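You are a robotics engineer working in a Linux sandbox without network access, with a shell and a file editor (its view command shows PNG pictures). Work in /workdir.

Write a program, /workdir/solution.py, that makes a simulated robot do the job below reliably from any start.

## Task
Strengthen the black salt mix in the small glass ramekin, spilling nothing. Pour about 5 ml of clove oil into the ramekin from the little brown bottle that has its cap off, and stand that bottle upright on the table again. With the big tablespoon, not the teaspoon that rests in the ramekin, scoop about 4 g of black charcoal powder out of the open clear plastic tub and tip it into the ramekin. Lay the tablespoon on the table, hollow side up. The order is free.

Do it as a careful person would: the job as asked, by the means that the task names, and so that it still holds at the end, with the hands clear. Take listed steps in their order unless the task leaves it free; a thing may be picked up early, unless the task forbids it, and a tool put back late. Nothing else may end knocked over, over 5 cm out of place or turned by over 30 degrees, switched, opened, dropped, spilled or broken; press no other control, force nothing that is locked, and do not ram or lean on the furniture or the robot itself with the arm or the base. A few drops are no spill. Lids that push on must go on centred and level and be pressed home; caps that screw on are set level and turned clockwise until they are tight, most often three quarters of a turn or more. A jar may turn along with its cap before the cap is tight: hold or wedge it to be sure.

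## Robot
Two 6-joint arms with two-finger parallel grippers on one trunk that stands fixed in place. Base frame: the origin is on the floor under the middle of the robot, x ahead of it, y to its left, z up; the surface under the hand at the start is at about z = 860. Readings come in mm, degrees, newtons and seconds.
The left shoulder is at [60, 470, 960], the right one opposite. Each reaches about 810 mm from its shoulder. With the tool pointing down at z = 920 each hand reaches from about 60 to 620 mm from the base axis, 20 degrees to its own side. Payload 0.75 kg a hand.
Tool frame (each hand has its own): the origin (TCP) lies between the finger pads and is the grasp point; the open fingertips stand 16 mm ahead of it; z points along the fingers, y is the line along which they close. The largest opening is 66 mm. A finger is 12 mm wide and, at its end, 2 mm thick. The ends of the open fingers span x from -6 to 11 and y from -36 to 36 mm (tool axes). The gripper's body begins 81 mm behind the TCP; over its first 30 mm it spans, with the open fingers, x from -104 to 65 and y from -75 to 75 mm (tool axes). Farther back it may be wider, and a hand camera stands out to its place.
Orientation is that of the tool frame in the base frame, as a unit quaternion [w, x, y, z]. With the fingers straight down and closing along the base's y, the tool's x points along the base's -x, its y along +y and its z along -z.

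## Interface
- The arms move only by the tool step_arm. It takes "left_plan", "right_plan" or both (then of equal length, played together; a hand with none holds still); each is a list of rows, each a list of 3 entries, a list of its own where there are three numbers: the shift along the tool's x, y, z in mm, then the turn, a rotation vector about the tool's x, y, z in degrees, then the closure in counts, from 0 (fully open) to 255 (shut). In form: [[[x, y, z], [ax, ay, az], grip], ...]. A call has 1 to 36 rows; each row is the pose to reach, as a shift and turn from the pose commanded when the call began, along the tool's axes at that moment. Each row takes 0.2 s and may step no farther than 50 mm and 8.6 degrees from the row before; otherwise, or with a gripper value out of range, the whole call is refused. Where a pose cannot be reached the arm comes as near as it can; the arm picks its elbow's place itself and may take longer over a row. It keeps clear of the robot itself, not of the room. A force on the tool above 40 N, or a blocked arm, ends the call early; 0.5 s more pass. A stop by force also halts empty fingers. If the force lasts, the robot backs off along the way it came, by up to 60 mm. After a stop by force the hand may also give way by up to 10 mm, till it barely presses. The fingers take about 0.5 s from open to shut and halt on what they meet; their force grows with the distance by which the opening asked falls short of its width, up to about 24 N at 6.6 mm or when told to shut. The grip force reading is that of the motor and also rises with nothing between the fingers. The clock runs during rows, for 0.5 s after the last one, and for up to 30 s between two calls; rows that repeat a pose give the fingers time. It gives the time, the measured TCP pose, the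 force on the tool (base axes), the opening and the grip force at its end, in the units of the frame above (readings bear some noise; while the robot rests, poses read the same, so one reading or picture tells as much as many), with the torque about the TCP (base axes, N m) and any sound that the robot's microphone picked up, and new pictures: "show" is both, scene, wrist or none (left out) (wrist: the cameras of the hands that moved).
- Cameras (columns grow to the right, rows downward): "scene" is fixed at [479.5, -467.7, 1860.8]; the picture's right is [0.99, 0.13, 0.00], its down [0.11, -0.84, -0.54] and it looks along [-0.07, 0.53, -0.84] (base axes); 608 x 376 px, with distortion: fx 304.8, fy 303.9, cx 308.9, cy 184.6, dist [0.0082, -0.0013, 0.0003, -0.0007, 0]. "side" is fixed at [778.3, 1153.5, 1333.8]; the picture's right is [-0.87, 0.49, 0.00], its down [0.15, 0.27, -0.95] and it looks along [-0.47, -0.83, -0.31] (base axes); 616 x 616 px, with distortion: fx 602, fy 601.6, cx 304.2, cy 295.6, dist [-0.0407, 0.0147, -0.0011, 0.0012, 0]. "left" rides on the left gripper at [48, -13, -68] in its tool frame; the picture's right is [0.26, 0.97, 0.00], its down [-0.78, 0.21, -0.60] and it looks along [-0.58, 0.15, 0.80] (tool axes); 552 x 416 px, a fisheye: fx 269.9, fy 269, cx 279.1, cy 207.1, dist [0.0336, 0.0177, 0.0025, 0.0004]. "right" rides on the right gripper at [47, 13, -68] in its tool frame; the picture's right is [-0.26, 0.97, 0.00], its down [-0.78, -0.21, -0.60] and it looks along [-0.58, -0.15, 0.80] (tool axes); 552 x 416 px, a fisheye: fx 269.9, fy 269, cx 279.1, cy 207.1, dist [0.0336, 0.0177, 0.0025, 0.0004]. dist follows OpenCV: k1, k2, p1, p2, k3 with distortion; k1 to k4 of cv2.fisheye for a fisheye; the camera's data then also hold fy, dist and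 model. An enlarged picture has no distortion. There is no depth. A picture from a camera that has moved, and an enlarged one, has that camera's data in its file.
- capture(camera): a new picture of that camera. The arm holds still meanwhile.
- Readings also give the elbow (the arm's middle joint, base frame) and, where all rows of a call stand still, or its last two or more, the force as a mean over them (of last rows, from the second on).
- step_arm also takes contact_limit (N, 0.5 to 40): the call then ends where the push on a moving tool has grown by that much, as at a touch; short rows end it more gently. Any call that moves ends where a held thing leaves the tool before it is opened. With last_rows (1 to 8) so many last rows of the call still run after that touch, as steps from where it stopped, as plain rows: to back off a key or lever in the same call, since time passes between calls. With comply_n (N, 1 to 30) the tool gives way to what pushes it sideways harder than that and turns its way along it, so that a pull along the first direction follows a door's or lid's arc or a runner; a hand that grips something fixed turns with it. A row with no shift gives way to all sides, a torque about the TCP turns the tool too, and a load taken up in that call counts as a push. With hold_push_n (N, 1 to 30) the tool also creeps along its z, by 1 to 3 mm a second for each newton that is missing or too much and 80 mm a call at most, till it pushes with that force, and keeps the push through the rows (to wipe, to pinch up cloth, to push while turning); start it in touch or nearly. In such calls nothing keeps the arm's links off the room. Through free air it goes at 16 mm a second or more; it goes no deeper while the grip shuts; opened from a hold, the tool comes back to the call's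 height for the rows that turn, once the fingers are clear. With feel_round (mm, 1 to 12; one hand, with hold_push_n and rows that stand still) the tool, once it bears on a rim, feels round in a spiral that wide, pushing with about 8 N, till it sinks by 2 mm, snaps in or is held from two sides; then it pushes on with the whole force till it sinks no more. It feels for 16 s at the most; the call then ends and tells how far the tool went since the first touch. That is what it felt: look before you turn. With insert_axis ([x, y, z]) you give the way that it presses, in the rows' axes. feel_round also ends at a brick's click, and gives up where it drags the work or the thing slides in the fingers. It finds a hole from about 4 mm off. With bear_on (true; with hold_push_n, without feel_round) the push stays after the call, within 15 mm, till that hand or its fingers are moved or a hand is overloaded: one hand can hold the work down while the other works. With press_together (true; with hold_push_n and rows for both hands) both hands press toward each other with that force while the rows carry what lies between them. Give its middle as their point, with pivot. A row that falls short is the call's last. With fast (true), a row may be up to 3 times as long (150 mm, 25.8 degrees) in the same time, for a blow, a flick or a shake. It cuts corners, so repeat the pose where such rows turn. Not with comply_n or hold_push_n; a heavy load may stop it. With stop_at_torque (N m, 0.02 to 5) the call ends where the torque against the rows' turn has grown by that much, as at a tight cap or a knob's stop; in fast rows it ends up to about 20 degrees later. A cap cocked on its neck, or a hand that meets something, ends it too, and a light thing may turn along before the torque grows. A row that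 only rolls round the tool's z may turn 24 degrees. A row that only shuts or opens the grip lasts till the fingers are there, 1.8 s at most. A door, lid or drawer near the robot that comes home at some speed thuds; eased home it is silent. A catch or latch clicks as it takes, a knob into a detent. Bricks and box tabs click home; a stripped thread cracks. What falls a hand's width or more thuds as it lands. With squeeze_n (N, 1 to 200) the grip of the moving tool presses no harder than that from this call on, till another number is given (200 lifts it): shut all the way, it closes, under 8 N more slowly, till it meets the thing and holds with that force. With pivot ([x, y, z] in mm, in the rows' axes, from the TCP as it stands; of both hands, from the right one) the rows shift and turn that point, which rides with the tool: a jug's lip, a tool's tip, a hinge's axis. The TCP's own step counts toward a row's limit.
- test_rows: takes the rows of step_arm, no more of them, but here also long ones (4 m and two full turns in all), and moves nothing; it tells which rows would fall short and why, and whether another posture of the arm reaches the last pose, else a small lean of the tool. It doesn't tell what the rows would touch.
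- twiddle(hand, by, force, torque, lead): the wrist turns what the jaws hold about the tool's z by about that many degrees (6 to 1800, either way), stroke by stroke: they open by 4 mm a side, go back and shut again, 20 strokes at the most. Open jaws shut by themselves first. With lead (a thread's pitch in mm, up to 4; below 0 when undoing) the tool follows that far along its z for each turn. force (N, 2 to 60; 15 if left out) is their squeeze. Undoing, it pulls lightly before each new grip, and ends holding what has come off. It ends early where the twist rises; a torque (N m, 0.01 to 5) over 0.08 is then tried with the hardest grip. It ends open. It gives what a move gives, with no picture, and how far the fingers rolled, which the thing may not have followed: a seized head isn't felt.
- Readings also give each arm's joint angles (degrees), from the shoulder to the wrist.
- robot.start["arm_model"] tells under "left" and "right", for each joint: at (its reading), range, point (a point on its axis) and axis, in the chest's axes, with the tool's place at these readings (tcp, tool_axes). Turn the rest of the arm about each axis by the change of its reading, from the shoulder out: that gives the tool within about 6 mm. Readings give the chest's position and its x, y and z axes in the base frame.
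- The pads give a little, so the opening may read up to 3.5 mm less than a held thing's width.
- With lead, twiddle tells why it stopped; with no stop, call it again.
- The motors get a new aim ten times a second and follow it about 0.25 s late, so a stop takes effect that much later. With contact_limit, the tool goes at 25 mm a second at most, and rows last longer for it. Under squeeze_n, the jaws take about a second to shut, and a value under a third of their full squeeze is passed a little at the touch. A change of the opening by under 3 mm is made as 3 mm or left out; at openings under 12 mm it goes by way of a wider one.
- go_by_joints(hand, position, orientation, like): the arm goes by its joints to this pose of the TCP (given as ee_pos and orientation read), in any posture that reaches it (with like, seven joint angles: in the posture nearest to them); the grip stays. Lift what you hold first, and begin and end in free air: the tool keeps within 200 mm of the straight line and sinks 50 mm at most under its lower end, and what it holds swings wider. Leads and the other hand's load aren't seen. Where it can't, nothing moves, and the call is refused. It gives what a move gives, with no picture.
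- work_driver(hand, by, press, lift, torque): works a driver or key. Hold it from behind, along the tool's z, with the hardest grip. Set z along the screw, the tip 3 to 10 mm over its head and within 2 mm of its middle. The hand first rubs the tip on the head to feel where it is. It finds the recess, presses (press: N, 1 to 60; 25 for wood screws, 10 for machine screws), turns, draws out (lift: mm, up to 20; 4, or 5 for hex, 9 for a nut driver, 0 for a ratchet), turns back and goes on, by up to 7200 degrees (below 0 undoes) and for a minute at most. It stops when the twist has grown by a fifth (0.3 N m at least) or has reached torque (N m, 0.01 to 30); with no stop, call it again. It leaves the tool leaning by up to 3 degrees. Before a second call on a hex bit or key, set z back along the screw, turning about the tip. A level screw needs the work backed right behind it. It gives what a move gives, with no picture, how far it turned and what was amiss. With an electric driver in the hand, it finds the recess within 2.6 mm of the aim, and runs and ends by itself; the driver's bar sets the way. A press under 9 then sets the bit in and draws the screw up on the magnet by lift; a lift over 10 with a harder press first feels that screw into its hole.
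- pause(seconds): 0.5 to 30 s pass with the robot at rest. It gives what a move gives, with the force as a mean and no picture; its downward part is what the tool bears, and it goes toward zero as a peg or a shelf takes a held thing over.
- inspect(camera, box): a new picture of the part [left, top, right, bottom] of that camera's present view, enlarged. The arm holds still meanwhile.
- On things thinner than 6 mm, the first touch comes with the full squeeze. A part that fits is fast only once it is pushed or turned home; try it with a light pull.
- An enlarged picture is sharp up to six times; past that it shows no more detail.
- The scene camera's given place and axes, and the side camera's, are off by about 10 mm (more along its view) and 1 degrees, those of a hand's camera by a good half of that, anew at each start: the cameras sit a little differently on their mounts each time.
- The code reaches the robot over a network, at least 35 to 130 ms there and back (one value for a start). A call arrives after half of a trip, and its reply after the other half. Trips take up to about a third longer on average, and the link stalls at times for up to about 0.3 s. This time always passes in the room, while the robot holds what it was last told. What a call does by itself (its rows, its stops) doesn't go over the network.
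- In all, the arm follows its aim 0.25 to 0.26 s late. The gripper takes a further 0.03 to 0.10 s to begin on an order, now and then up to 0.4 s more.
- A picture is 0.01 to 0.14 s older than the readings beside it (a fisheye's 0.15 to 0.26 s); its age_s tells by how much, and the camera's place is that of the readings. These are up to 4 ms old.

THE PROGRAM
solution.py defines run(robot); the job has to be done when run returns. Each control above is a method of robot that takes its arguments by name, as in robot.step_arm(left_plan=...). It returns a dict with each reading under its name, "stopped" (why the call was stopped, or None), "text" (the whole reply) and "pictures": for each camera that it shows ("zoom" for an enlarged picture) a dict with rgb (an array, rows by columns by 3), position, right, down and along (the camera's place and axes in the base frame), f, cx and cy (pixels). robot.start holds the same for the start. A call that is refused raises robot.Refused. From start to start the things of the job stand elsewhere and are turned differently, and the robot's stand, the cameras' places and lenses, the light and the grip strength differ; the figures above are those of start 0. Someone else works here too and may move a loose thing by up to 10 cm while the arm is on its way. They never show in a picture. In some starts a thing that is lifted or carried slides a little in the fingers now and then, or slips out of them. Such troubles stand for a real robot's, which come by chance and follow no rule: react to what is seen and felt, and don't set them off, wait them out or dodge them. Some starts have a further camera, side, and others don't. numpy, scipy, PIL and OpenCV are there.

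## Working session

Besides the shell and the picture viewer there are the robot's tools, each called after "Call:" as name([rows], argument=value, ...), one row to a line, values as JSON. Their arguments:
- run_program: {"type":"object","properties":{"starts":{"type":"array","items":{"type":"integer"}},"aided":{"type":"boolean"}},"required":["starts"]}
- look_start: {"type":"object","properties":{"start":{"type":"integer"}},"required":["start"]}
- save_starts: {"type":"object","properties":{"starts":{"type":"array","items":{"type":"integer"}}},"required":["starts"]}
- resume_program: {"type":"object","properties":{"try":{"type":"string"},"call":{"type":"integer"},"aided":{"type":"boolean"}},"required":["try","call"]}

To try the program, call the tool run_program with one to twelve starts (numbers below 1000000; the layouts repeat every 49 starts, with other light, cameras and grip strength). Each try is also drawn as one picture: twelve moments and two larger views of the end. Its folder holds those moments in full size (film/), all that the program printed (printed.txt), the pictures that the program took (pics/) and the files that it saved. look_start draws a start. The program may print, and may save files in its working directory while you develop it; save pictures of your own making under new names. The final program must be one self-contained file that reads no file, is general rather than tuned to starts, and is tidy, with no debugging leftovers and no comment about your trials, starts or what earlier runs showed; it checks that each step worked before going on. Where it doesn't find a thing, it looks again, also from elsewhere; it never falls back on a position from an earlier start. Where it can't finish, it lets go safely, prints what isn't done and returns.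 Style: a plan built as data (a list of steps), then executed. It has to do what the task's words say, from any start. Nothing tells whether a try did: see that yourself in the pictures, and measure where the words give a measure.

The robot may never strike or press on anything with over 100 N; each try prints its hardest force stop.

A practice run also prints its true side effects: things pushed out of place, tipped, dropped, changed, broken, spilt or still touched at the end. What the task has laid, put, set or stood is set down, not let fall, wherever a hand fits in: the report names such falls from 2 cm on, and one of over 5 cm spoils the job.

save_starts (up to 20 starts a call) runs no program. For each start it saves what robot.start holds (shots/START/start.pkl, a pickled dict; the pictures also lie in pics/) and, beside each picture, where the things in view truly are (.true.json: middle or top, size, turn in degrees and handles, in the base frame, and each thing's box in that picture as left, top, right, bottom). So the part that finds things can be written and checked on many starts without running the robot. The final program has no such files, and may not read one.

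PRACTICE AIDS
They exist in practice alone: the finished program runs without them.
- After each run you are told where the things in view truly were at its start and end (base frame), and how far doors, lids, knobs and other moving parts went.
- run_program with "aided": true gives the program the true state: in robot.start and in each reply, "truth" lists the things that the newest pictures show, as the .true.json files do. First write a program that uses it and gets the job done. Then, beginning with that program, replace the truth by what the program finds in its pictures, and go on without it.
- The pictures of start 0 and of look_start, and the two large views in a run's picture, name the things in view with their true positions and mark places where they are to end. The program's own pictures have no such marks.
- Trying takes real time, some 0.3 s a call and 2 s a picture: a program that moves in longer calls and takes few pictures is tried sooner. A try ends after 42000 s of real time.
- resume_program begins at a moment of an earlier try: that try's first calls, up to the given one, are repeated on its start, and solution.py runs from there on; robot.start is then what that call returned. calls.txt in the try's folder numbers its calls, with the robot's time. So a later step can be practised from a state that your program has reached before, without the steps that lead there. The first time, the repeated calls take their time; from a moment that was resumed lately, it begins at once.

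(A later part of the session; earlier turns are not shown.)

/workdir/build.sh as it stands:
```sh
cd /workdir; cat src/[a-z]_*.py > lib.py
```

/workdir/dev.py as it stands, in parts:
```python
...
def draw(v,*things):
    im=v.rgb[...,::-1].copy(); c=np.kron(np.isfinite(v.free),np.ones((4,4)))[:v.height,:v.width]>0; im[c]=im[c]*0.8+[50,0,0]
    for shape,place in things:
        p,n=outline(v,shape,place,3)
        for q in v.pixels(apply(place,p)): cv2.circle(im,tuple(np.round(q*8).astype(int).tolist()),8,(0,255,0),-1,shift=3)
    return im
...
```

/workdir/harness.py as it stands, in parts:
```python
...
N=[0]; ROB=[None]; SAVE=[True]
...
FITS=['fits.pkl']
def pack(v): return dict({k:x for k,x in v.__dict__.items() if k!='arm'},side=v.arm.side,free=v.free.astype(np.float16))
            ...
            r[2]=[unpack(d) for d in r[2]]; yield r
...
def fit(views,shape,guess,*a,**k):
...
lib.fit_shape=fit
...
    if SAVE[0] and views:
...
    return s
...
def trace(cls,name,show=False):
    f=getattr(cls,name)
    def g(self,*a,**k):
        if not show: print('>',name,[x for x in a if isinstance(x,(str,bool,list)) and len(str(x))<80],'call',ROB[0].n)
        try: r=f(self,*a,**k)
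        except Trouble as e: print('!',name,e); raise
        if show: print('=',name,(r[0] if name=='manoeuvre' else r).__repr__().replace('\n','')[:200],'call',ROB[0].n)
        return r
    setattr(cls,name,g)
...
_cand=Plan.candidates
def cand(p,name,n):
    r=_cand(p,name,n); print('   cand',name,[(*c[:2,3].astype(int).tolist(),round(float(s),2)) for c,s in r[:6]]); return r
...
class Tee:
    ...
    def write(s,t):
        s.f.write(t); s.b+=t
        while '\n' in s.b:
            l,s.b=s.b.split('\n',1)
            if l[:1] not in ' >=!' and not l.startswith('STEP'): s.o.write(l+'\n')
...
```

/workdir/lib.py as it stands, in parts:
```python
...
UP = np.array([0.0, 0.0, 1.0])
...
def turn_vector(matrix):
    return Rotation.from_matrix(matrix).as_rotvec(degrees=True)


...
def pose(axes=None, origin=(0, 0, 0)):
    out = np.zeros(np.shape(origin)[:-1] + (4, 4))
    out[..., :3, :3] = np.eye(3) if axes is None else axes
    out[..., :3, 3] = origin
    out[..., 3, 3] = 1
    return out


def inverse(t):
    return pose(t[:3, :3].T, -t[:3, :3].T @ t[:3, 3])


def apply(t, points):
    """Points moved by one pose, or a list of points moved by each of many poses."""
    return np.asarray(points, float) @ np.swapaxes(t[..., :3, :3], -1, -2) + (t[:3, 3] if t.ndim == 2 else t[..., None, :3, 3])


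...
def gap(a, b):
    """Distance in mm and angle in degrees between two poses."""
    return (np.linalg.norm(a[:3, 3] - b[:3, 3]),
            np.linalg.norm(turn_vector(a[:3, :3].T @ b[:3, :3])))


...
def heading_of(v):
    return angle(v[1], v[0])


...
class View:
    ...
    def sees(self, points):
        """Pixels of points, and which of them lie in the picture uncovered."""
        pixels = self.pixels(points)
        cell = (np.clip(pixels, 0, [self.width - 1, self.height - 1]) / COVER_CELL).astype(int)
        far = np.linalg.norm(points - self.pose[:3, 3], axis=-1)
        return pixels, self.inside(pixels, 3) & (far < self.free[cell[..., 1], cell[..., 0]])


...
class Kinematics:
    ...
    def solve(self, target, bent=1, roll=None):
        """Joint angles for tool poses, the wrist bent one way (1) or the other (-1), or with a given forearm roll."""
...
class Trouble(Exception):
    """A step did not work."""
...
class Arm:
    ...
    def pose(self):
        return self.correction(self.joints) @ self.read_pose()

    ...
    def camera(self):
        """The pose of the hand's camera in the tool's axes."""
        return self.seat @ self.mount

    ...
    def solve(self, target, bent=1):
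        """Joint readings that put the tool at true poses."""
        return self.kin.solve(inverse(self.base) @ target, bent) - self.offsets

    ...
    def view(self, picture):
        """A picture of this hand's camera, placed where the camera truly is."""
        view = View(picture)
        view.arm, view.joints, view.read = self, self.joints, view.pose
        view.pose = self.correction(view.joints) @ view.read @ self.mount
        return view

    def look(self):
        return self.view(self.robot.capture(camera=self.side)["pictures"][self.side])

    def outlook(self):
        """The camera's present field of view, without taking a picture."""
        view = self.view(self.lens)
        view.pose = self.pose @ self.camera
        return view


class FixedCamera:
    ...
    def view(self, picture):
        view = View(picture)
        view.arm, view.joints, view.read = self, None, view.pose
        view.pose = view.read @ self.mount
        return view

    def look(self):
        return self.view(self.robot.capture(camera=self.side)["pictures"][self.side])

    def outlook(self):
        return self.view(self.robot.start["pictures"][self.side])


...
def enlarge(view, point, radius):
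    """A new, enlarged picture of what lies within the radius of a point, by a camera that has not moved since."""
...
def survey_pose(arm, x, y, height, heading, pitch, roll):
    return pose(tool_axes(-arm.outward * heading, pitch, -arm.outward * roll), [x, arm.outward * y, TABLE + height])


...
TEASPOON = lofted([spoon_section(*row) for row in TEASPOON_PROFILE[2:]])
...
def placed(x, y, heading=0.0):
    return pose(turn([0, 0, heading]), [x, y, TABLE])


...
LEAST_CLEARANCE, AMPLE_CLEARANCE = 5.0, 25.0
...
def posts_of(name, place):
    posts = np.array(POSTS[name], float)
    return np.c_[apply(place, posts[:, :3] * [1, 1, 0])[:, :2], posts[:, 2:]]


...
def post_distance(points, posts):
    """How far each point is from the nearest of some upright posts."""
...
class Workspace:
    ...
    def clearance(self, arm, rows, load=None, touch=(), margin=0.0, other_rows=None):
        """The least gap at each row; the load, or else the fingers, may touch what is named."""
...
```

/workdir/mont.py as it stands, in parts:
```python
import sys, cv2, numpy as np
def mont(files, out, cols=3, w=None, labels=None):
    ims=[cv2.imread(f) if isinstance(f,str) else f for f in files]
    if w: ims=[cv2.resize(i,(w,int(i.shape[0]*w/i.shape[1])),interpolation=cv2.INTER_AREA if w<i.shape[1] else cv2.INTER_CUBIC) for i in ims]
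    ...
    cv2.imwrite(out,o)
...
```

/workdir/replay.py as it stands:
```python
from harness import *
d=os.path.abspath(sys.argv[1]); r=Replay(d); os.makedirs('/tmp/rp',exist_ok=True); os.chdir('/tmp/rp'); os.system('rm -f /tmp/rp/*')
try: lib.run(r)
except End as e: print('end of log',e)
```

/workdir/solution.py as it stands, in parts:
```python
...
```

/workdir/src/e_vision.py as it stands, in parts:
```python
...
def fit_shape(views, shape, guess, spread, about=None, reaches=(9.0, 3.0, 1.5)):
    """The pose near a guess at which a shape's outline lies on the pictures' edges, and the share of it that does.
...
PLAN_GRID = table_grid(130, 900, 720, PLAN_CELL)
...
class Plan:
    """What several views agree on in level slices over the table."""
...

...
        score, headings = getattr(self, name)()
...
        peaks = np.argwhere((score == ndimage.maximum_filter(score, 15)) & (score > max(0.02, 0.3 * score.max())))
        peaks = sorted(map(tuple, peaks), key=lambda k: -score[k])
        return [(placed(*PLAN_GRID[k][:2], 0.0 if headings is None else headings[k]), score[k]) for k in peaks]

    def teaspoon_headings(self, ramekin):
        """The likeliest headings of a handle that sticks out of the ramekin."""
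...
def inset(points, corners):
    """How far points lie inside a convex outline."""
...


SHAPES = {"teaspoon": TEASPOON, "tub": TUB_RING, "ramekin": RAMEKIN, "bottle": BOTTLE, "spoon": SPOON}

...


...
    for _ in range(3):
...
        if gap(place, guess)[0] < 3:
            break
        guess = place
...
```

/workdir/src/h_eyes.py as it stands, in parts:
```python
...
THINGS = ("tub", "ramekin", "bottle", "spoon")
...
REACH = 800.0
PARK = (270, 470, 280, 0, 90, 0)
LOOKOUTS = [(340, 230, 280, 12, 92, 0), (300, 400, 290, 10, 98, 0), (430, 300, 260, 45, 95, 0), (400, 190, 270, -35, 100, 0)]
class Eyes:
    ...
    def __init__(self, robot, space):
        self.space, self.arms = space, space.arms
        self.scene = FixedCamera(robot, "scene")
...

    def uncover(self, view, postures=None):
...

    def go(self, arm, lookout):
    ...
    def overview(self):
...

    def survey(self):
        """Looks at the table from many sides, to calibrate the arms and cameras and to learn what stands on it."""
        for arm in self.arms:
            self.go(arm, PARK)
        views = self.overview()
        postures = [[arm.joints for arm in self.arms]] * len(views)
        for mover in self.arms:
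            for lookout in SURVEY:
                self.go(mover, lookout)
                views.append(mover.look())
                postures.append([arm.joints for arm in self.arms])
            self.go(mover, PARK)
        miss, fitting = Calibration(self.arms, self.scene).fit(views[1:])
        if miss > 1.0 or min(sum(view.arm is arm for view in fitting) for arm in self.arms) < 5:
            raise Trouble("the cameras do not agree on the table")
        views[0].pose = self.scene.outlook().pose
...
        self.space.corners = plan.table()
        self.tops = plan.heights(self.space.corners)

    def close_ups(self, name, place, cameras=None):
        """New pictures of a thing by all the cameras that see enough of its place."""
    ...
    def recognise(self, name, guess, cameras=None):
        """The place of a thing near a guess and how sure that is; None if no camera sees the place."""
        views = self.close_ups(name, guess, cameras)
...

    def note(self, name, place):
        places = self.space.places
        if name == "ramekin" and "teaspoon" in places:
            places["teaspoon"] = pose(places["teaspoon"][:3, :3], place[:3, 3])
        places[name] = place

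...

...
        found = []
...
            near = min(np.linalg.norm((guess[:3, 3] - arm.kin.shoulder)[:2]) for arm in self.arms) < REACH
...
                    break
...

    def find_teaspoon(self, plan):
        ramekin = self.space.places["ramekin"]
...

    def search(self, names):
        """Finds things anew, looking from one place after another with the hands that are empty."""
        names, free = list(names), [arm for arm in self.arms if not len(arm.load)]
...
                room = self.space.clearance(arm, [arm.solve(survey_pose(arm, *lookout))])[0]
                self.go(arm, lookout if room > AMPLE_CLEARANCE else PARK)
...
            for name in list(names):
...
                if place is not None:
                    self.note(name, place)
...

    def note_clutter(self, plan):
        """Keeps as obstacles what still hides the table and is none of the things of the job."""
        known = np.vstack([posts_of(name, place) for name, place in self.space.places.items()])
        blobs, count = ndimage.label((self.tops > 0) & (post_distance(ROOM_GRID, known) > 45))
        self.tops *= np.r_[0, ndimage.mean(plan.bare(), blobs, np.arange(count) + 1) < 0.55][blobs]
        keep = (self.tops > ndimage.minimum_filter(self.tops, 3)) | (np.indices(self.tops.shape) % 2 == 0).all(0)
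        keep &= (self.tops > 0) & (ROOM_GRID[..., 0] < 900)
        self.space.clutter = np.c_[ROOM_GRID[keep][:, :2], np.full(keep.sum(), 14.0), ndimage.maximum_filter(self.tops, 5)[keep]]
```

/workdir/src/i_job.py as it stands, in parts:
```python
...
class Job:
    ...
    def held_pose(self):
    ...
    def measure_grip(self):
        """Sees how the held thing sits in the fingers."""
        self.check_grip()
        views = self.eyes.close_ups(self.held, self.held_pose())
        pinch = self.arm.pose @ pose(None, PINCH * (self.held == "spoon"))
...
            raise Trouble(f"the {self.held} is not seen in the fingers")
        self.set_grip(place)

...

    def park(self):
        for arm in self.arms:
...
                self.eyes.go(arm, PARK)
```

```bash
cd /workdir && python - <<'EOF'
p='src/e_vision.py'; s=open(p).read()
old=s[s.index('def fit_on_table('):]
s=s.replace(old,'''def agreement(views, name, place):
    """How well the views show a thing there, each being allowed to be off by a millimetre or two."""
    shares = [fit_shape([view], SHAPES[name], place, [0, 0, 0.3, 1.2, 1.2, 1.2], reaches=(3.0,))[1] for view in views]
    return float(np.mean([share for share in shares if share] or 0.0))


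def fit_on_table(views, name, guess):
    for _ in range(3):
        place, _ = fit_shape(views, SHAPES[name], guess, [0, 0, 2.4 * (name == "spoon"), 4, 4, 0], reaches=(9.0, 3.0))
        if gap(place, guess)[0] < 3:
            break
        guess = place
    return place, agreement(views, name, place)
''')
open(p,'w').write(s)

p='src/h_eyes.py'; s=open(p).read()
old=s[s.index('        views = self.close_ups(name, guess, cameras)'):s.index('    def note(self')]
s=s.replace(old,'''        views = self.close_ups(name, guess, cameras)
        return fit_on_table(views, name, guess) if views else (guess, None)

''')
old=s[s.index('    def identify('):s.index('    def note_clutter(')]
s=s.replace(old,'''    def identify(self, plan, name, sought):
        """The best of the places that look like the thing and that no other thing takes up, or None."""
        others = [posts_of(thing, place) for thing, place in self.space.places.items() if thing in THINGS and thing not in sought]
        found = []
        for guess, score in plan.candidates(name, self.space.corners):
            near = min(np.linalg.norm((guess[:3, 3] - arm.kin.shoulder)[:2]) for arm in self.arms) < REACH
            if near and all(post_distance(guess[:3, 3], posts) > 0 for posts in others):
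                middle = guess[:3, 3] + 20 * UP
                wide = sorted((view for view, _ in plan.views if view.sees(middle)[1]),
                              key=lambda view: np.linalg.norm(view.pose[:3, 3] - middle) / view.focal[0])
                place, support = fit_on_table(self.close_ups(name, guess) or wide[:2], name, guess)
                found.append((support > ENOUGH_SUPPORT, support + score / 2, place))
                if len(found) == 5 or (found[-1][0] and found[-1][1] > 0.77):
                    break
        good, _, place = max(found, key=lambda item: item[:2], default=(False, 0, None))
        return place if good else None

    def find_teaspoon(self, plan):
        ramekin = self.space.places["ramekin"]
        middle = ramekin[:3, 3] + 45 * UP
        outlooks = [self.uncover(camera.outlook()) for camera in (self.scene, *self.arms)]
        views = [self.uncover(enlarge(outlook, middle, 115)) for outlook in outlooks if outlook.sees(middle)[1]]
        views = views or [view for view, _ in plan.views]
        place, _ = max((fit_shape(views, TEASPOON, placed(*middle[:2], heading), [0, 1, 3, 2, 2, 0])
                        for heading in Plan(views).teaspoon_headings(ramekin)), key=lambda fit: fit[1])
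        self.space.places["teaspoon"] = placed(*middle[:2], heading_of(apply(place, [80, 0, 50]) - middle))

    def search(self, names):
        """Finds things anew, looking from one place after another with the hands that are empty."""
        names, free = list(names), [arm for arm in self.arms if not len(arm.load)]
        views, self.unused = self.unused, []
        for lookout in [None] + LOOKOUTS:
            for arm in free if lookout else ():
                room = self.space.clearance(arm, [arm.solve(survey_pose(arm, *lookout))])[0]
                self.go(arm, lookout if room > AMPLE_CLEARANCE else PARK)
            views += [self.uncover(view) for view in self.overview() + [arm.look() for arm in free]]
            plan = Plan(views)
            for name in list(names):
                place = self.identify(plan, name, names)
                if place is not None:
                    self.note(name, place)
                    names.remove(name)
                    if name == "ramekin":
                        self.find_teaspoon(plan)
            if not names:
                return self.note_clutter(plan)
            views = [view for view in views if lookout and view.arm is not self.scene]
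        raise Trouble("not to be found: " + ", ".join(names))

''')
s=s.replace("        self.tops = None\n","        self.tops, self.unused = None, []\n")
s=s.replace('''        plan = Plan([self.uncover(view, posture) for view, posture in zip(views, postures)])
''','''        self.unused = [self.uncover(view, posture) for view, posture in zip(views, postures)]
        plan = Plan(self.unused)
''').replace('ENOUGH_SUPPORT = 0.42','ENOUGH_SUPPORT = 0.41')
open(p,'w').write(s)

p='src/e_vision.py'; s=open(p).read()
s=s.replace('''    def candidates(self, name, count):
        score, headings = getattr(self, name)()
''','''    def candidates(self, name, corners):
        """Places on the table that look like a thing, with their scores, the best first."""
        score, headings = getattr(self, name)()
        score = score * (inset(PLAN_GRID, corners) > 5)
''').replace("key=lambda k: -score[k])[:count]","key=lambda k: -score[k])")
open(p,'w').write(s)

p='src/i_job.py'; s=open(p).read()
s=s.replace('''        place, support = fit_shape(views, SHAPES[self.held], self.held_pose(), [1, 6, 1, 3, 1, 3], pinch, (14, 5, 2, 1.5))
        if support < 0.25:''','''        place, _ = fit_shape(views, SHAPES[self.held], self.held_pose(), [1, 6, 1, 3, 1, 3], pinch, (14, 5, 2.5))
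        if agreement(views, self.held, place) < 0.25:''')
s=s.replace('''    def park(self):
        for arm in self.arms:
            self.eyes.go(arm, PARK)''','''    def park(self):
        for arm in self.arms:
            if not len(arm.load):
                self.eyes.go(arm, PARK)''')
open(p,'w').write(s)

p='harness.py'; s=open(p).read()
old=s[s.index('_fit=lib.fit_shape'):s.index('def trace(')]
s=s.replace(old,'''_fit=lib.fit_shape; LAST=[None]
def fit(views,shape,guess,*a,**k):
    if k.get('reaches')!=(3.0,) and LAST[0] is None and shape is not TEASPOON: LAST[0]=(guess,a,k)
    return _fit(views,shape,guess,*a,**k)
lib.fit_shape=fit
_agr=lib.agreement
def agr(views,name,p):
    s=_agr(views,name,p); N[0]+=1; guess,a,k=LAST[0] or (p,(),{}); LAST[0]=None; E=inverse(guess)@p
    print('   fit',N[0],'call',ROB[0].n,name,''.join(v.arm.side[0] for v in views),'%.2f'%s,'at',p[:3,3].round(1),'d',E[:3,3].round(1),turn_vector(E[:3,:3]).round(1))
    if SAVE[0] and views:
        with open(FITS[0],'ab') as f: pickle.dump((N[0],name,[pack(v) for v in views],guess,a,k,p,s),f)
        ims=[draw(v,(SHAPES[name],p)) for v in views]; cv2.imwrite('f%03d_%s.jpg'%(N[0],name),np.hstack([cv2.resize(i,(i.shape[1]*400//i.shape[0],400)) for i in ims]))
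    return s
lib.agreement=agr
''').replace("def cand(p,name,n):","def cand(p,name,n):")
open(p,'w').write(s)
EOF
sh build.sh; export OMP_NUM_THREADS=1; python replay.py runs/019_start8 | tail -4
```

```text
= fit (np.float64(0.26186846621367055), [v, v, v, v, v, v, v, v, v, v, v, v, v, v, v, v, v, v]) call 59
STEP find the things call 59 t 86.6
> search [['tub', 'ramekin', 'bottle', 'spoon']] call 59
end of log 60
```

Call:
run_program(starts=[8,0,5,26])

```text
start 8: the program ran to its end; ended at 337 s after 277 calls; force stops 0; side effects: none; picture: runs/020_start8/film.png
truly, at the start (base frame, mm): clove oil bottle middle [576.0, 297.0, 890.0], turned -154.0 degrees; glass ramekin middle [500.0, 54.0, 879.0], turned -90.0 degrees; oak table top [712.0, -186.0, 860.0], turned -89.0 degrees; tablespoon middle [521.0, -372.0, 869.0], turned -60.0 degrees; charcoal tub middle [399.0, -159.0, 902.0], turned -87.0 degrees; teaspoon middle [512.0, 90.0, 897.0], turned -106.0 degrees
truly, at the end (base frame, mm): clove oil bottle middle [575.0, 295.0, 890.0], turned -161.0 degrees; glass ramekin middle [500.0, 54.0, 879.0], turned -90.0 degrees; oak table top [712.0, -186.0, 860.0], turned -89.0 degrees; tablespoon middle [514.0, -396.0, 869.0], turned -59.0 degrees; charcoal tub middle [399.0, -159.0, 902.0], turned -87.0 degrees
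truly, parts that move: cauldron handle turns from 0 (shut) to 207 (open) degrees: -0 at the start, -0 to -0 on the way, -0 at the end
All steps are done.

start 0: the program ran to its end; ended at 249 s after 205 calls; force stops 0; side effects: tablespoon is still touched; picture: runs/020_start0/film.png
truly, at the start (base frame, mm): clove oil bottle middle [541.0, 445.0, 890.0], turned -84.0 degrees; glass ramekin middle [500.0, 171.0, 879.0], turned -90.0 degrees; oak table top [712.0, -236.0, 860.0], turned -89.0 degrees; tablespoon middle [579.0, -240.0, 869.0], turned -91.0 degrees; charcoal tub middle [413.0, 19.0, 902.0], turned 37.0 degrees; teaspoon middle [512.0, 207.0, 897.0], turned -106.0 degrees
truly, at the end (base frame, mm): clove oil bottle middle [543.0, 444.0, 890.0], turned -86.0 degrees; glass ramekin middle [500.0, 171.0, 879.0], turned -90.0 degrees; oak table top [712.0, -236.0, 860.0], turned -89.0 degrees; tablespoon middle [579.0, -245.0, 963.0], turned -92.0 degrees; charcoal tub middle [413.0, 19.0, 902.0], turned 37.0 degrees; cauldron handle middle [755.0, -338.0, 993.0], turned to -0.0 degrees (shut 0.0, open 207.0); salt drum lid middle [796.0, -136.0, 996.0], turned -102.0 degrees; salt drum middle [796.0, -136.0, 928.0], turned -102.0 degrees; iron cauldron middle [796.0, -375.0, 943.0], turned -132.0 degrees; cauldron lid middle [796.0, -375.0, 1040.0], turned -78.0 degrees; teaspoon middle [512.0, 208.0, 897.0], turned -106.0 degrees; grinder cap middle [953.0, -60.0, 865.0], turned -90.0 degrees
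truly, parts that move: cauldron handle turns from 0 (shut) to 207 (open) degrees: -0 at the start, -0 to -0 on the way, -0 at the end; grinder head turns from 0 (shut) to 360 (open) degrees: 0 at the start, 0 to 0 on the way, 0 at the end
Could not take the tablespoon: the spoon is not seen in the fingers
Not done: scoop the charcoal; tip the charcoal into the ramekin; lay the tablespoon on the table

start 5: the program ran to its end; ended at 331 s after 276 calls; force stops 0; side effects: none; picture: runs/020_start5/film.png
truly, at the start (base frame, mm): clove oil bottle middle [451.0, 366.0, 890.0], turned 22.0 degrees; glass ramekin middle [450.0, 226.0, 879.0], turned -90.0 degrees; tablespoon middle [538.0, -172.0, 869.0], turned 99.0 degrees; charcoal tub middle [330.0, 127.0, 902.0], turned -108.0 degrees; teaspoon middle [462.0, 262.0, 897.0], turned -106.0 degrees
truly, at the end (base frame, mm): clove oil bottle middle [452.0, 365.0, 890.0], turned 22.0 degrees; glass ramekin middle [450.0, 226.0, 879.0], turned -90.0 degrees; tablespoon middle [517.0, -165.0, 869.0], turned 101.0 degrees; charcoal tub middle [330.0, 127.0, 902.0], turned -108.0 degrees; teaspoon middle [463.0, 262.0, 897.0], turned -106.0 degrees
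truly, parts that move: cauldron handle turns from 0 (shut) to 207 (open) degrees: -0 at the start, -0 to -0 on the way, -0 at the end; grinder head turns from 0 (shut) to 360 (open) degrees: 0 at the start, 0 to 0 on the way, 0 at the end
All steps are done.

start 26: the program ran to its end; ended at 337 s after 278 calls; force stops 0; side effects: none; picture: runs/020_start26/film.png
truly, at the start (base frame, mm): clove oil bottle middle [503.0, 69.0, 890.0], turned 49.0 degrees; glass ramekin middle [420.0, 0.0, 879.0], turned -90.0 degrees; oak table top [712.0, -286.0, 860.0], turned -89.0 degrees; tablespoon middle [413.0, -432.0, 869.0], turned -60.0 degrees; charcoal tub middle [456.0, -176.0, 902.0], turned -144.0 degrees; teaspoon middle [432.0, 36.0, 897.0], turned -106.0 degrees; olive oil cap middle [805.0, 534.0, 1129.0], turned 30.0 degrees; olive oil bottle middle [805.0, 534.0, 998.0], turned 30.0 degrees
truly, at the end (base frame, mm): clove oil bottle middle [504.0, 68.0, 890.0], turned 56.0 degrees; glass ramekin middle [420.0, 0.0, 879.0], turned -90.0 degrees; oak table top [712.0, -286.0, 860.0], turned -89.0 degrees; tablespoon middle [411.0, -427.0, 869.0], turned -58.0 degrees; charcoal tub middle [456.0, -176.0, 902.0], turned -144.0 degrees
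truly, parts that move: cauldron handle turns from 0 (shut) to 207 (open) degrees: -0 at the start, -0 to -0 on the way, -0 at the end; grinder head turns from 0 (shut) to 360 (open) degrees: 0 at the start, 0 to 0 on the way, 0 at the end
All steps are done.
```

```bash
cd /workdir; cat runs/020_start8/out.txt | cut -c1-150 | tail -n +5; tail -22 runs/020_start0/out.txt | cut -c1-150
```

```text
> search [['tub', 'ramekin', 'bottle', 'spoon']] call 59
   cand tub [(400, -159, 0.58)]
   fit 1 call 66 tub sr 0.66 at [ 401.  -158.7  860. ] d [1.  0.3 0. ] [0. 0. 0.]
   cand ramekin [(502, 51, 0.65), (799, -102, 0.41), (400, -147, 0.4), (823, 630, 0.23), (898, 474, 0.21), (835, -366, 0.2)]
   fit 2 call 67 ramekin s 0.56 at [501.7  53.6 860. ] d [-0.3  2.6  0. ] [0. 0. 0.]
   cand bottle [(577, 297, 0.63)]
   fit 3 call 69 bottle s 0.64 at [577.3 296.7 860. ] d [ 0.3 -0.3  0. ] [0. 0. 0.]
   cand spoon [(520, -366, 0.56), (559, 702, 0.33), (592, 705, 0.33), (715, 708, 0.32), (442, 699, 0.3), (259, 696, 0.19)]
   fit 4 call 71 spoon sr 0.55 at [ 523.2 -371.2  860. ] d [6.1 0.2 0. ] [ 0.   0.  -0.3]
STEP take the open bottle call 71 t 87.3
   open left 56 {} 56.1 0.0 [ 271.4  474.1 1137.8]
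= manoeuvre (303, 40) call 72
   fit 5 call 75 tub s 0.72 at [ 401.  -158.7  860. ] d [-0. -0.  0.] [0. 0. 0.]
   fit 6 call 76 ramekin s 0.56 at [501.6  53.7 860. ] d [-0.1  0.1  0. ] [0. 0. 0.]
   fit 7 call 78 bottle sl 0.59 at [578.2 297.4 860. ] d [0.8 0.7 0. ] [0. 0. 0.]
   fit 8 call 79 spoon s 0.59 at [ 523.7 -372.6  860. ] d [ 1.5 -0.3  0. ] [ 0.   0.  -0.2]
= missing [] call 79
   ease left [ 0.3 -2.8  0.4] F [ 3.5  0.9 -0.6]
   fit 9 call 83 bottle sl 0.56 at [578.2 297.6 860. ] d [0.  0.2 0. ] [0. 0. 0.]
   ease left [-0.4 -2.9  2.3] F [ 5.  -0.7 -3.3]
   open left 0 {'squeeze_n': 200} 23.3 27.9 [577.6 294.7 882.3]
   open left 0 {} 23.3 27.8 [577.5 294.6 882.3]
   fit 10 call 91 bottle sl 0.56 at [575.6 296.5 961.2] d [-0.7 -1.5  0.9] [-1.1  0.9  0. ]
STEP pour the clove oil call 91 t 119.7
= manoeuvre (40, -28, 9) call 91
   fit 11 call 96 tub s 0.70 at [ 400.9 -158.6  860. ] d [-0.1  0.1  0. ] [0. 0. 0.]
   fit 12 call 98 ramekin sr 0.58 at [500.6  55.1 860. ] d [-0.9  1.4  0. ] [0. 0. 0.]
   fit 13 call 99 spoon s 0.53 at [ 523.8 -373.   860. ] d [ 0.3 -0.1  0. ] [ 0.  0. -0.]
= missing [] call 99
   fit 14 call 102 bottle srl 0.54 at [494.1  39.5 967.2] d [ 1.  -0.1  0.2] [ 0.5 -0.9  0.2]
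   fit 15 call 106 bottle rl 0.62 at [451.    7.6 920.2] d [-1.2 -0.7 -0.5] [-0.   0.4  0.3]
   tilt 72.3
   tilt 76.2
   tilt 79.1
   tilt 82.2
   tilt 85.0
   tilt 88.0
   tilt 91.1
   tilt 93.3
   tilt 0.6
STEP stand the bottle on the table call 165 t 185.6
   fit 16 call 168 bottle srl 0.55 at [489.4  38.  961.4] d [ 0.6  0.7 -0.1] [0.7 0.1 0. ]
= manoeuvre array([[  0.54,   0.84,   0.  , 578.16],       [ -0.84,   0.54,   0.  , 297.64],       [  0.  ,   0.  ,   1.  , 860.  ],       [  0.  ,   
   fit 17 call 173 tub s 0.72 at [ 401.  -158.7  860. ] d [ 0.1 -0.1  0. ] [0. 0. 0.]
   fit 18 call 174 ramekin s 0.56 at [501.6  53.7 860. ] d [ 1.  -1.5  0. ] [0. 0. 0.]
   fit 19 call 175 spoon s 0.59 at [ 523.8 -372.9  860. ] d [-0.  0.  0.] [ 0.  0. -0.]
= missing [] call 175
   ease left [-2.7 -1.7 -3.7] F [-0.5  0.1 -2.5]
   fit 20 call 179 bottle sl 0.53 at [575.  296.8 875.9] d [-0.8  0.3 -0.3] [-0.6 -0.2  0.1]
   ease left [-0.6 -1.8  2. ] F [ 0.8 -1.1 -1.2]
   open left 46 {'squeeze_n': 200} 46.2 0.1 [578.3 292.8 882.6]
   fit 21 call 187 bottle sl 0.58 at [577.5 295.6 860. ] d [-0.1 -0.1  0. ] [0. 0. 0.]
STEP take the tablespoon call 187 t 209.6
> grasp_spoon [True] call 189
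   open right 32 {} 31.9 0.1 [ 265.  -470.2 1140.5]
= manoeuvre (54, 42) call 190
   fit 22 call 193 tub s 0.72 at [ 401.  -158.7  860. ] d [-0.  0.  0.] [0. 0. 0.]
   fit 23 call 194 ramekin s 0.56 at [501.7  53.7 860. ] d [ 0. -0.  0.] [0. 0. 0.]
   fit 24 call 195 bottle s 0.65 at [576.6 294.7 860. ] d [-0.9 -1.   0. ] [0. 0. 0.]
   fit 25 call 197 spoon sr 0.55 at [ 524.9 -373.1  860. ] d [0.7 0.9 0. ] [0.  0.  0.4]
= missing [] call 197
   ease right [ 1.1 -0.4  1.1] F [-0.1 -0.4 -2.2]
   fit 26 call 201 spoon sr 0.56 at [ 523.9 -372.7  860. ] d [-0.8 -0.7  0. ] [ 0.   0.  -0.4]
   ease right [0.  1.3 2.3] F [-4.3 -0.3 -2.2]
   open right 0 {'squeeze_n': 200} 10.3 27.9 [ 499.9 -328.2  877.3]
   open right 0 {} 10.3 28.3 [ 499.9 -328.1  877.3]
   open right 0 {'squeeze_n': 1.5} 11.1 2.5 [ 499.1 -329.2  877.8]
   open right 0 {'squeeze_n': 200} 10.3 28.2 [ 509.4 -351.9  959.9]
   fit 27 call 213 spoon sr 0.41 at [ 527.6 -386.2 1014.4] d [ 3.6  0.8 -0.5] [ 1.6 -5.   0.6]
STEP scoop the charcoal call 213 t 244.1
= manoeuvre (-30, 6) call 213
   fit 28 call 220 tub srl 0.60 at [ 400.4 -158.7  860. ] d [-0.6 -0.1  0. ] [0. 0. 0.]
   fit 29 call 221 ramekin s 0.56 at [501.7  53.7 860. ] d [0. 0. 0.] [0. 0. 0.]
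   fit 30 call 222 bottle s 0.65 at [576.6 294.7 860. ] d [ 0. -0.  0.] [0. 0. 0.]
= missing [] call 222
   fit 31 call 225 spoon srl 0.47 at [ 337.  -120.9 1002.4] d [ 0.3 -0.3  0.4] [ 1.3 -0.1 -0.1]
   fit 32 call 231 spoon srl 0.48 at [ 336.4 -119.9 1003. ] d [-0.6  0.7 -0. ] [ 1.7 -0.2  0.4]
STEP tip the charcoal into the ramekin call 234 t 268.6
= manoeuvre (10, 25, -125, 8) call 236
   fit 33 call 241 tub s 0.70 at [ 400.9 -158.7  860. ] d [0.6 0.  0. ] [0. 0. 0.]
   fit 34 call 244 ramekin srl 0.54 at [502.   53.9 860. ] d [0.4 0.3 0. ] [0. 0. 0.]
   fit 35 call 245 bottle s 0.65 at [576.6 294.7 860. ] d [-0.  0.  0.] [0. 0. 0.]
= missing [] call 245
   fit 36 call 246 spoon r 0.45 at [421.7  17.7 988.6] d [ 2.1 -0.  -3.6] [-0.   2.8 -1.1]
   ease right [ 1.7 -0.3 -0.3] F [-0.8 -4.8 -2.3]
STEP lay the tablespoon on the table call 257 t 304.8
   fit 37 call 258 spoon r 0.42 at [419.9  16.7 995.9] d [-1.  -0.   2.2] [ 0.2 -2.   0.3]
= manoeuvre (array([[   0.5 ,    0.87,    0.  ,  520.  ],       [  -0.87,    0.5 ,    0.  , -400.  ],       [   0.  ,    0.  ,    1.  ,  860.  ],     
   fit 38 call 263 tub s 0.72 at [ 400.9 -158.7  860. ] d [ 0. -0.  0.] [0. 0. 0.]
   fit 39 call 264 ramekin s 0.56 at [501.6  53.7 860. ] d [-0.5 -0.2  0. ] [0. 0. 0.]
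   fit 40 call 265 bottle s 0.65 at [576.6 294.7 860. ] d [0. 0. 0.] [0. 0. 0.]
= missing [] call 265
   ease right [ 0.4 -1.2  1.3] F [-4.5 -2.5 -4.2]
   open right 0 {'squeeze_n': 3.0} 10.9 5.3 [ 504.2 -372.8  962.3]
   open right 28 {'squeeze_n': 200} 27.9 0.1 [ 491.6 -352.3  882.4]
   fit 41 call 275 spoon sr 0.53 at [ 518.1 -397.6  860. ] d [-3.  -0.5  0. ] [0.  0.  1.6]
STEP clear the hands call 275 t 332.5
All steps are done.
   ease left [2.1 1.7 3.6] F [ 1.9 -0.4 -0.4]
   open left 46 {'squeeze_n': 200} 46.4 0.1 [546.  452.1 879.5]
   fit 21 call 187 bottle sl 0.52 at [546.7 452.6 860. ] d [0.  0.9 0. ] [0. 0. 0.]
STEP take the tablespoon call 187 t 221.2
> grasp_spoon [False] call 189
   open right 32 {} 32.1 0.1 [ 271.9 -468.5 1139.6]
= manoeuvre (114, 0) call 190
   fit 22 call 193 tub s 0.70 at [418.9  22.7 860. ] d [-0.  0.  0.] [0. 0. 0.]
   fit 23 call 194 ramekin s 0.51 at [505.  175.5 860. ] d [0. 0. 0.] [0. 0. 0.]
   fit 24 call 195 bottle s 0.63 at [546.3 447.7 860. ] d [-0.4 -4.8  0. ] [0. 0. 0.]
   fit 25 call 196 spoon r 0.72 at [ 587.2 -236.3  860. ] d [0.3 1.1 0. ] [0.  0.  0.1]
= missing [] call 196
   ease right [-0.5  0.7  6.7] F [3.6 1.  0.7]
   fit 26 call 199 spoon r 0.70 at [ 586.4 -236.3  860. ] d [ 0.1 -0.7  0. ] [ 0.  0. -0.]
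   ease right [ 0.3 -1.5  1.3] F [10.7  5.4  2.8]
   open right 0 {'squeeze_n': 200} 10.5 24.2 [ 588.4 -197.   874.8]
   open right 0 {} 10.5 23.8 [ 588.4 -197.2  874.9]
   fit 27 call 205 spoon  0.00 at [ 586.1 -239.5  954.1] d [0. 0. 0.] [0. 0. 0.]
! grasp_spoon the spoon is not seen in the fingers
Could not take the tablespoon: the spoon is not seen in the fingers
STEP clear the hands call 205 t 248.7
Not done: scoop the charcoal; tip the charcoal into the ramekin; lay the tablespoon on the table
```

View /workdir/runs/020_start8/film.png

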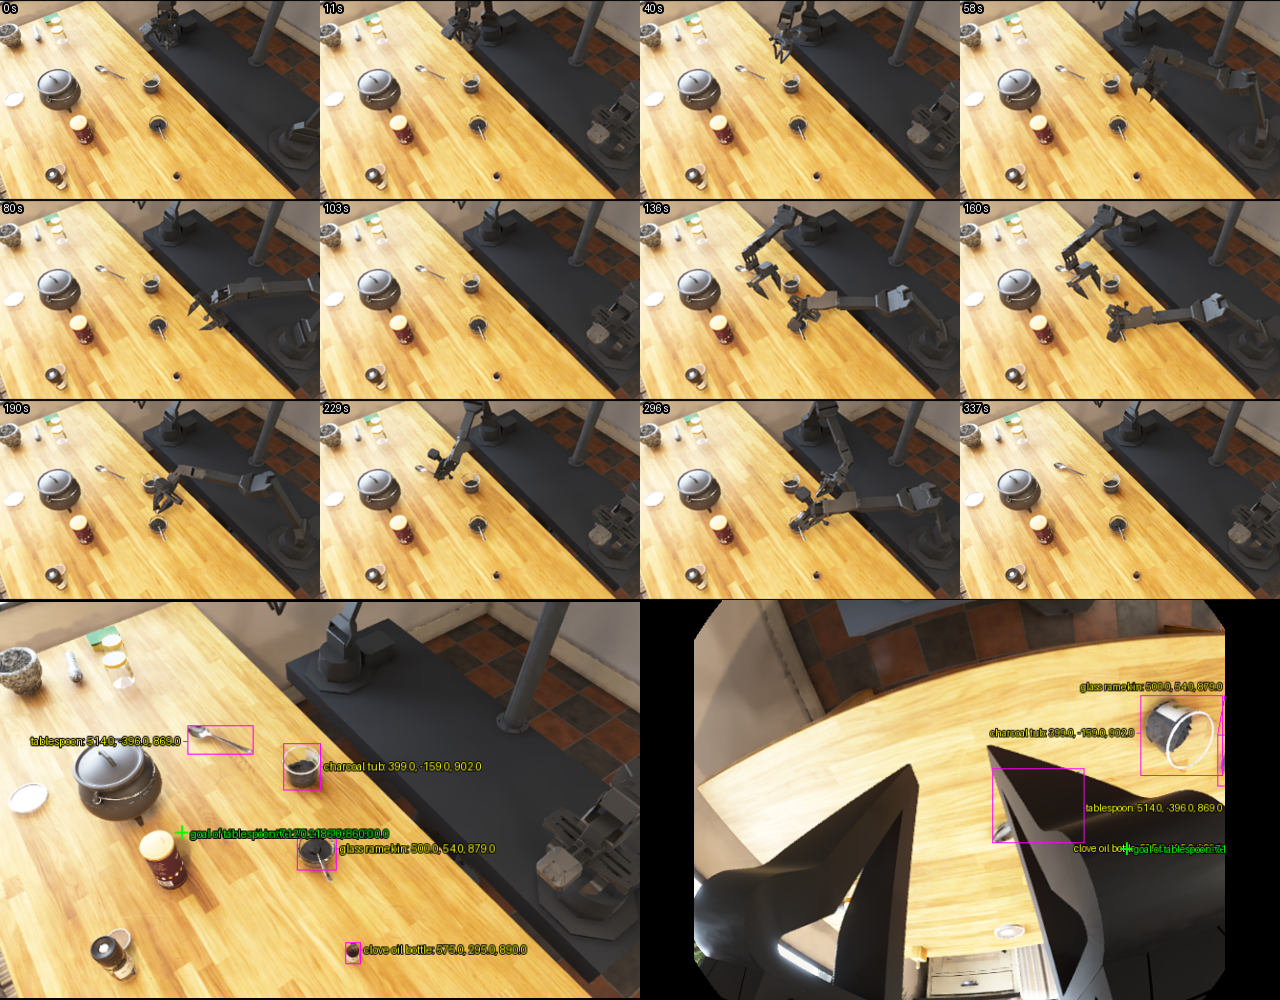

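```bash
cd /workdir && ls -la --time-style=full-iso runs/020_start*/{solution.py,out.txt} | awk '{print $7,$9}'; python mont.py v/a.jpg 5 400 runs/020_start8/p0{1,3,4,5,6,7,8,9}r.png runs/020_start8/p09{s,l}.png runs/020_start0/p0{3,4,5,6,8}r.png runs/020_start0/p0{3,4,5,6,8}l.png;  python mont.py v/b.jpg 5 400 runs/020_start{8,5,26}/w1*.png
```

```text
12:07:42.939922049 runs/020_start0/out.txt
11:54:15.638785333 runs/020_start0/solution.py
12:14:35.079941752 runs/020_start26/out.txt
11:54:14.326124817 runs/020_start26/solution.py
12:11:47.212519528 runs/020_start5/out.txt
11:54:15.808574256 runs/020_start5/solution.py
12:13:12.794778405 runs/020_start8/out.txt
11:54:15.449591402 runs/020_start8/solution.py
```

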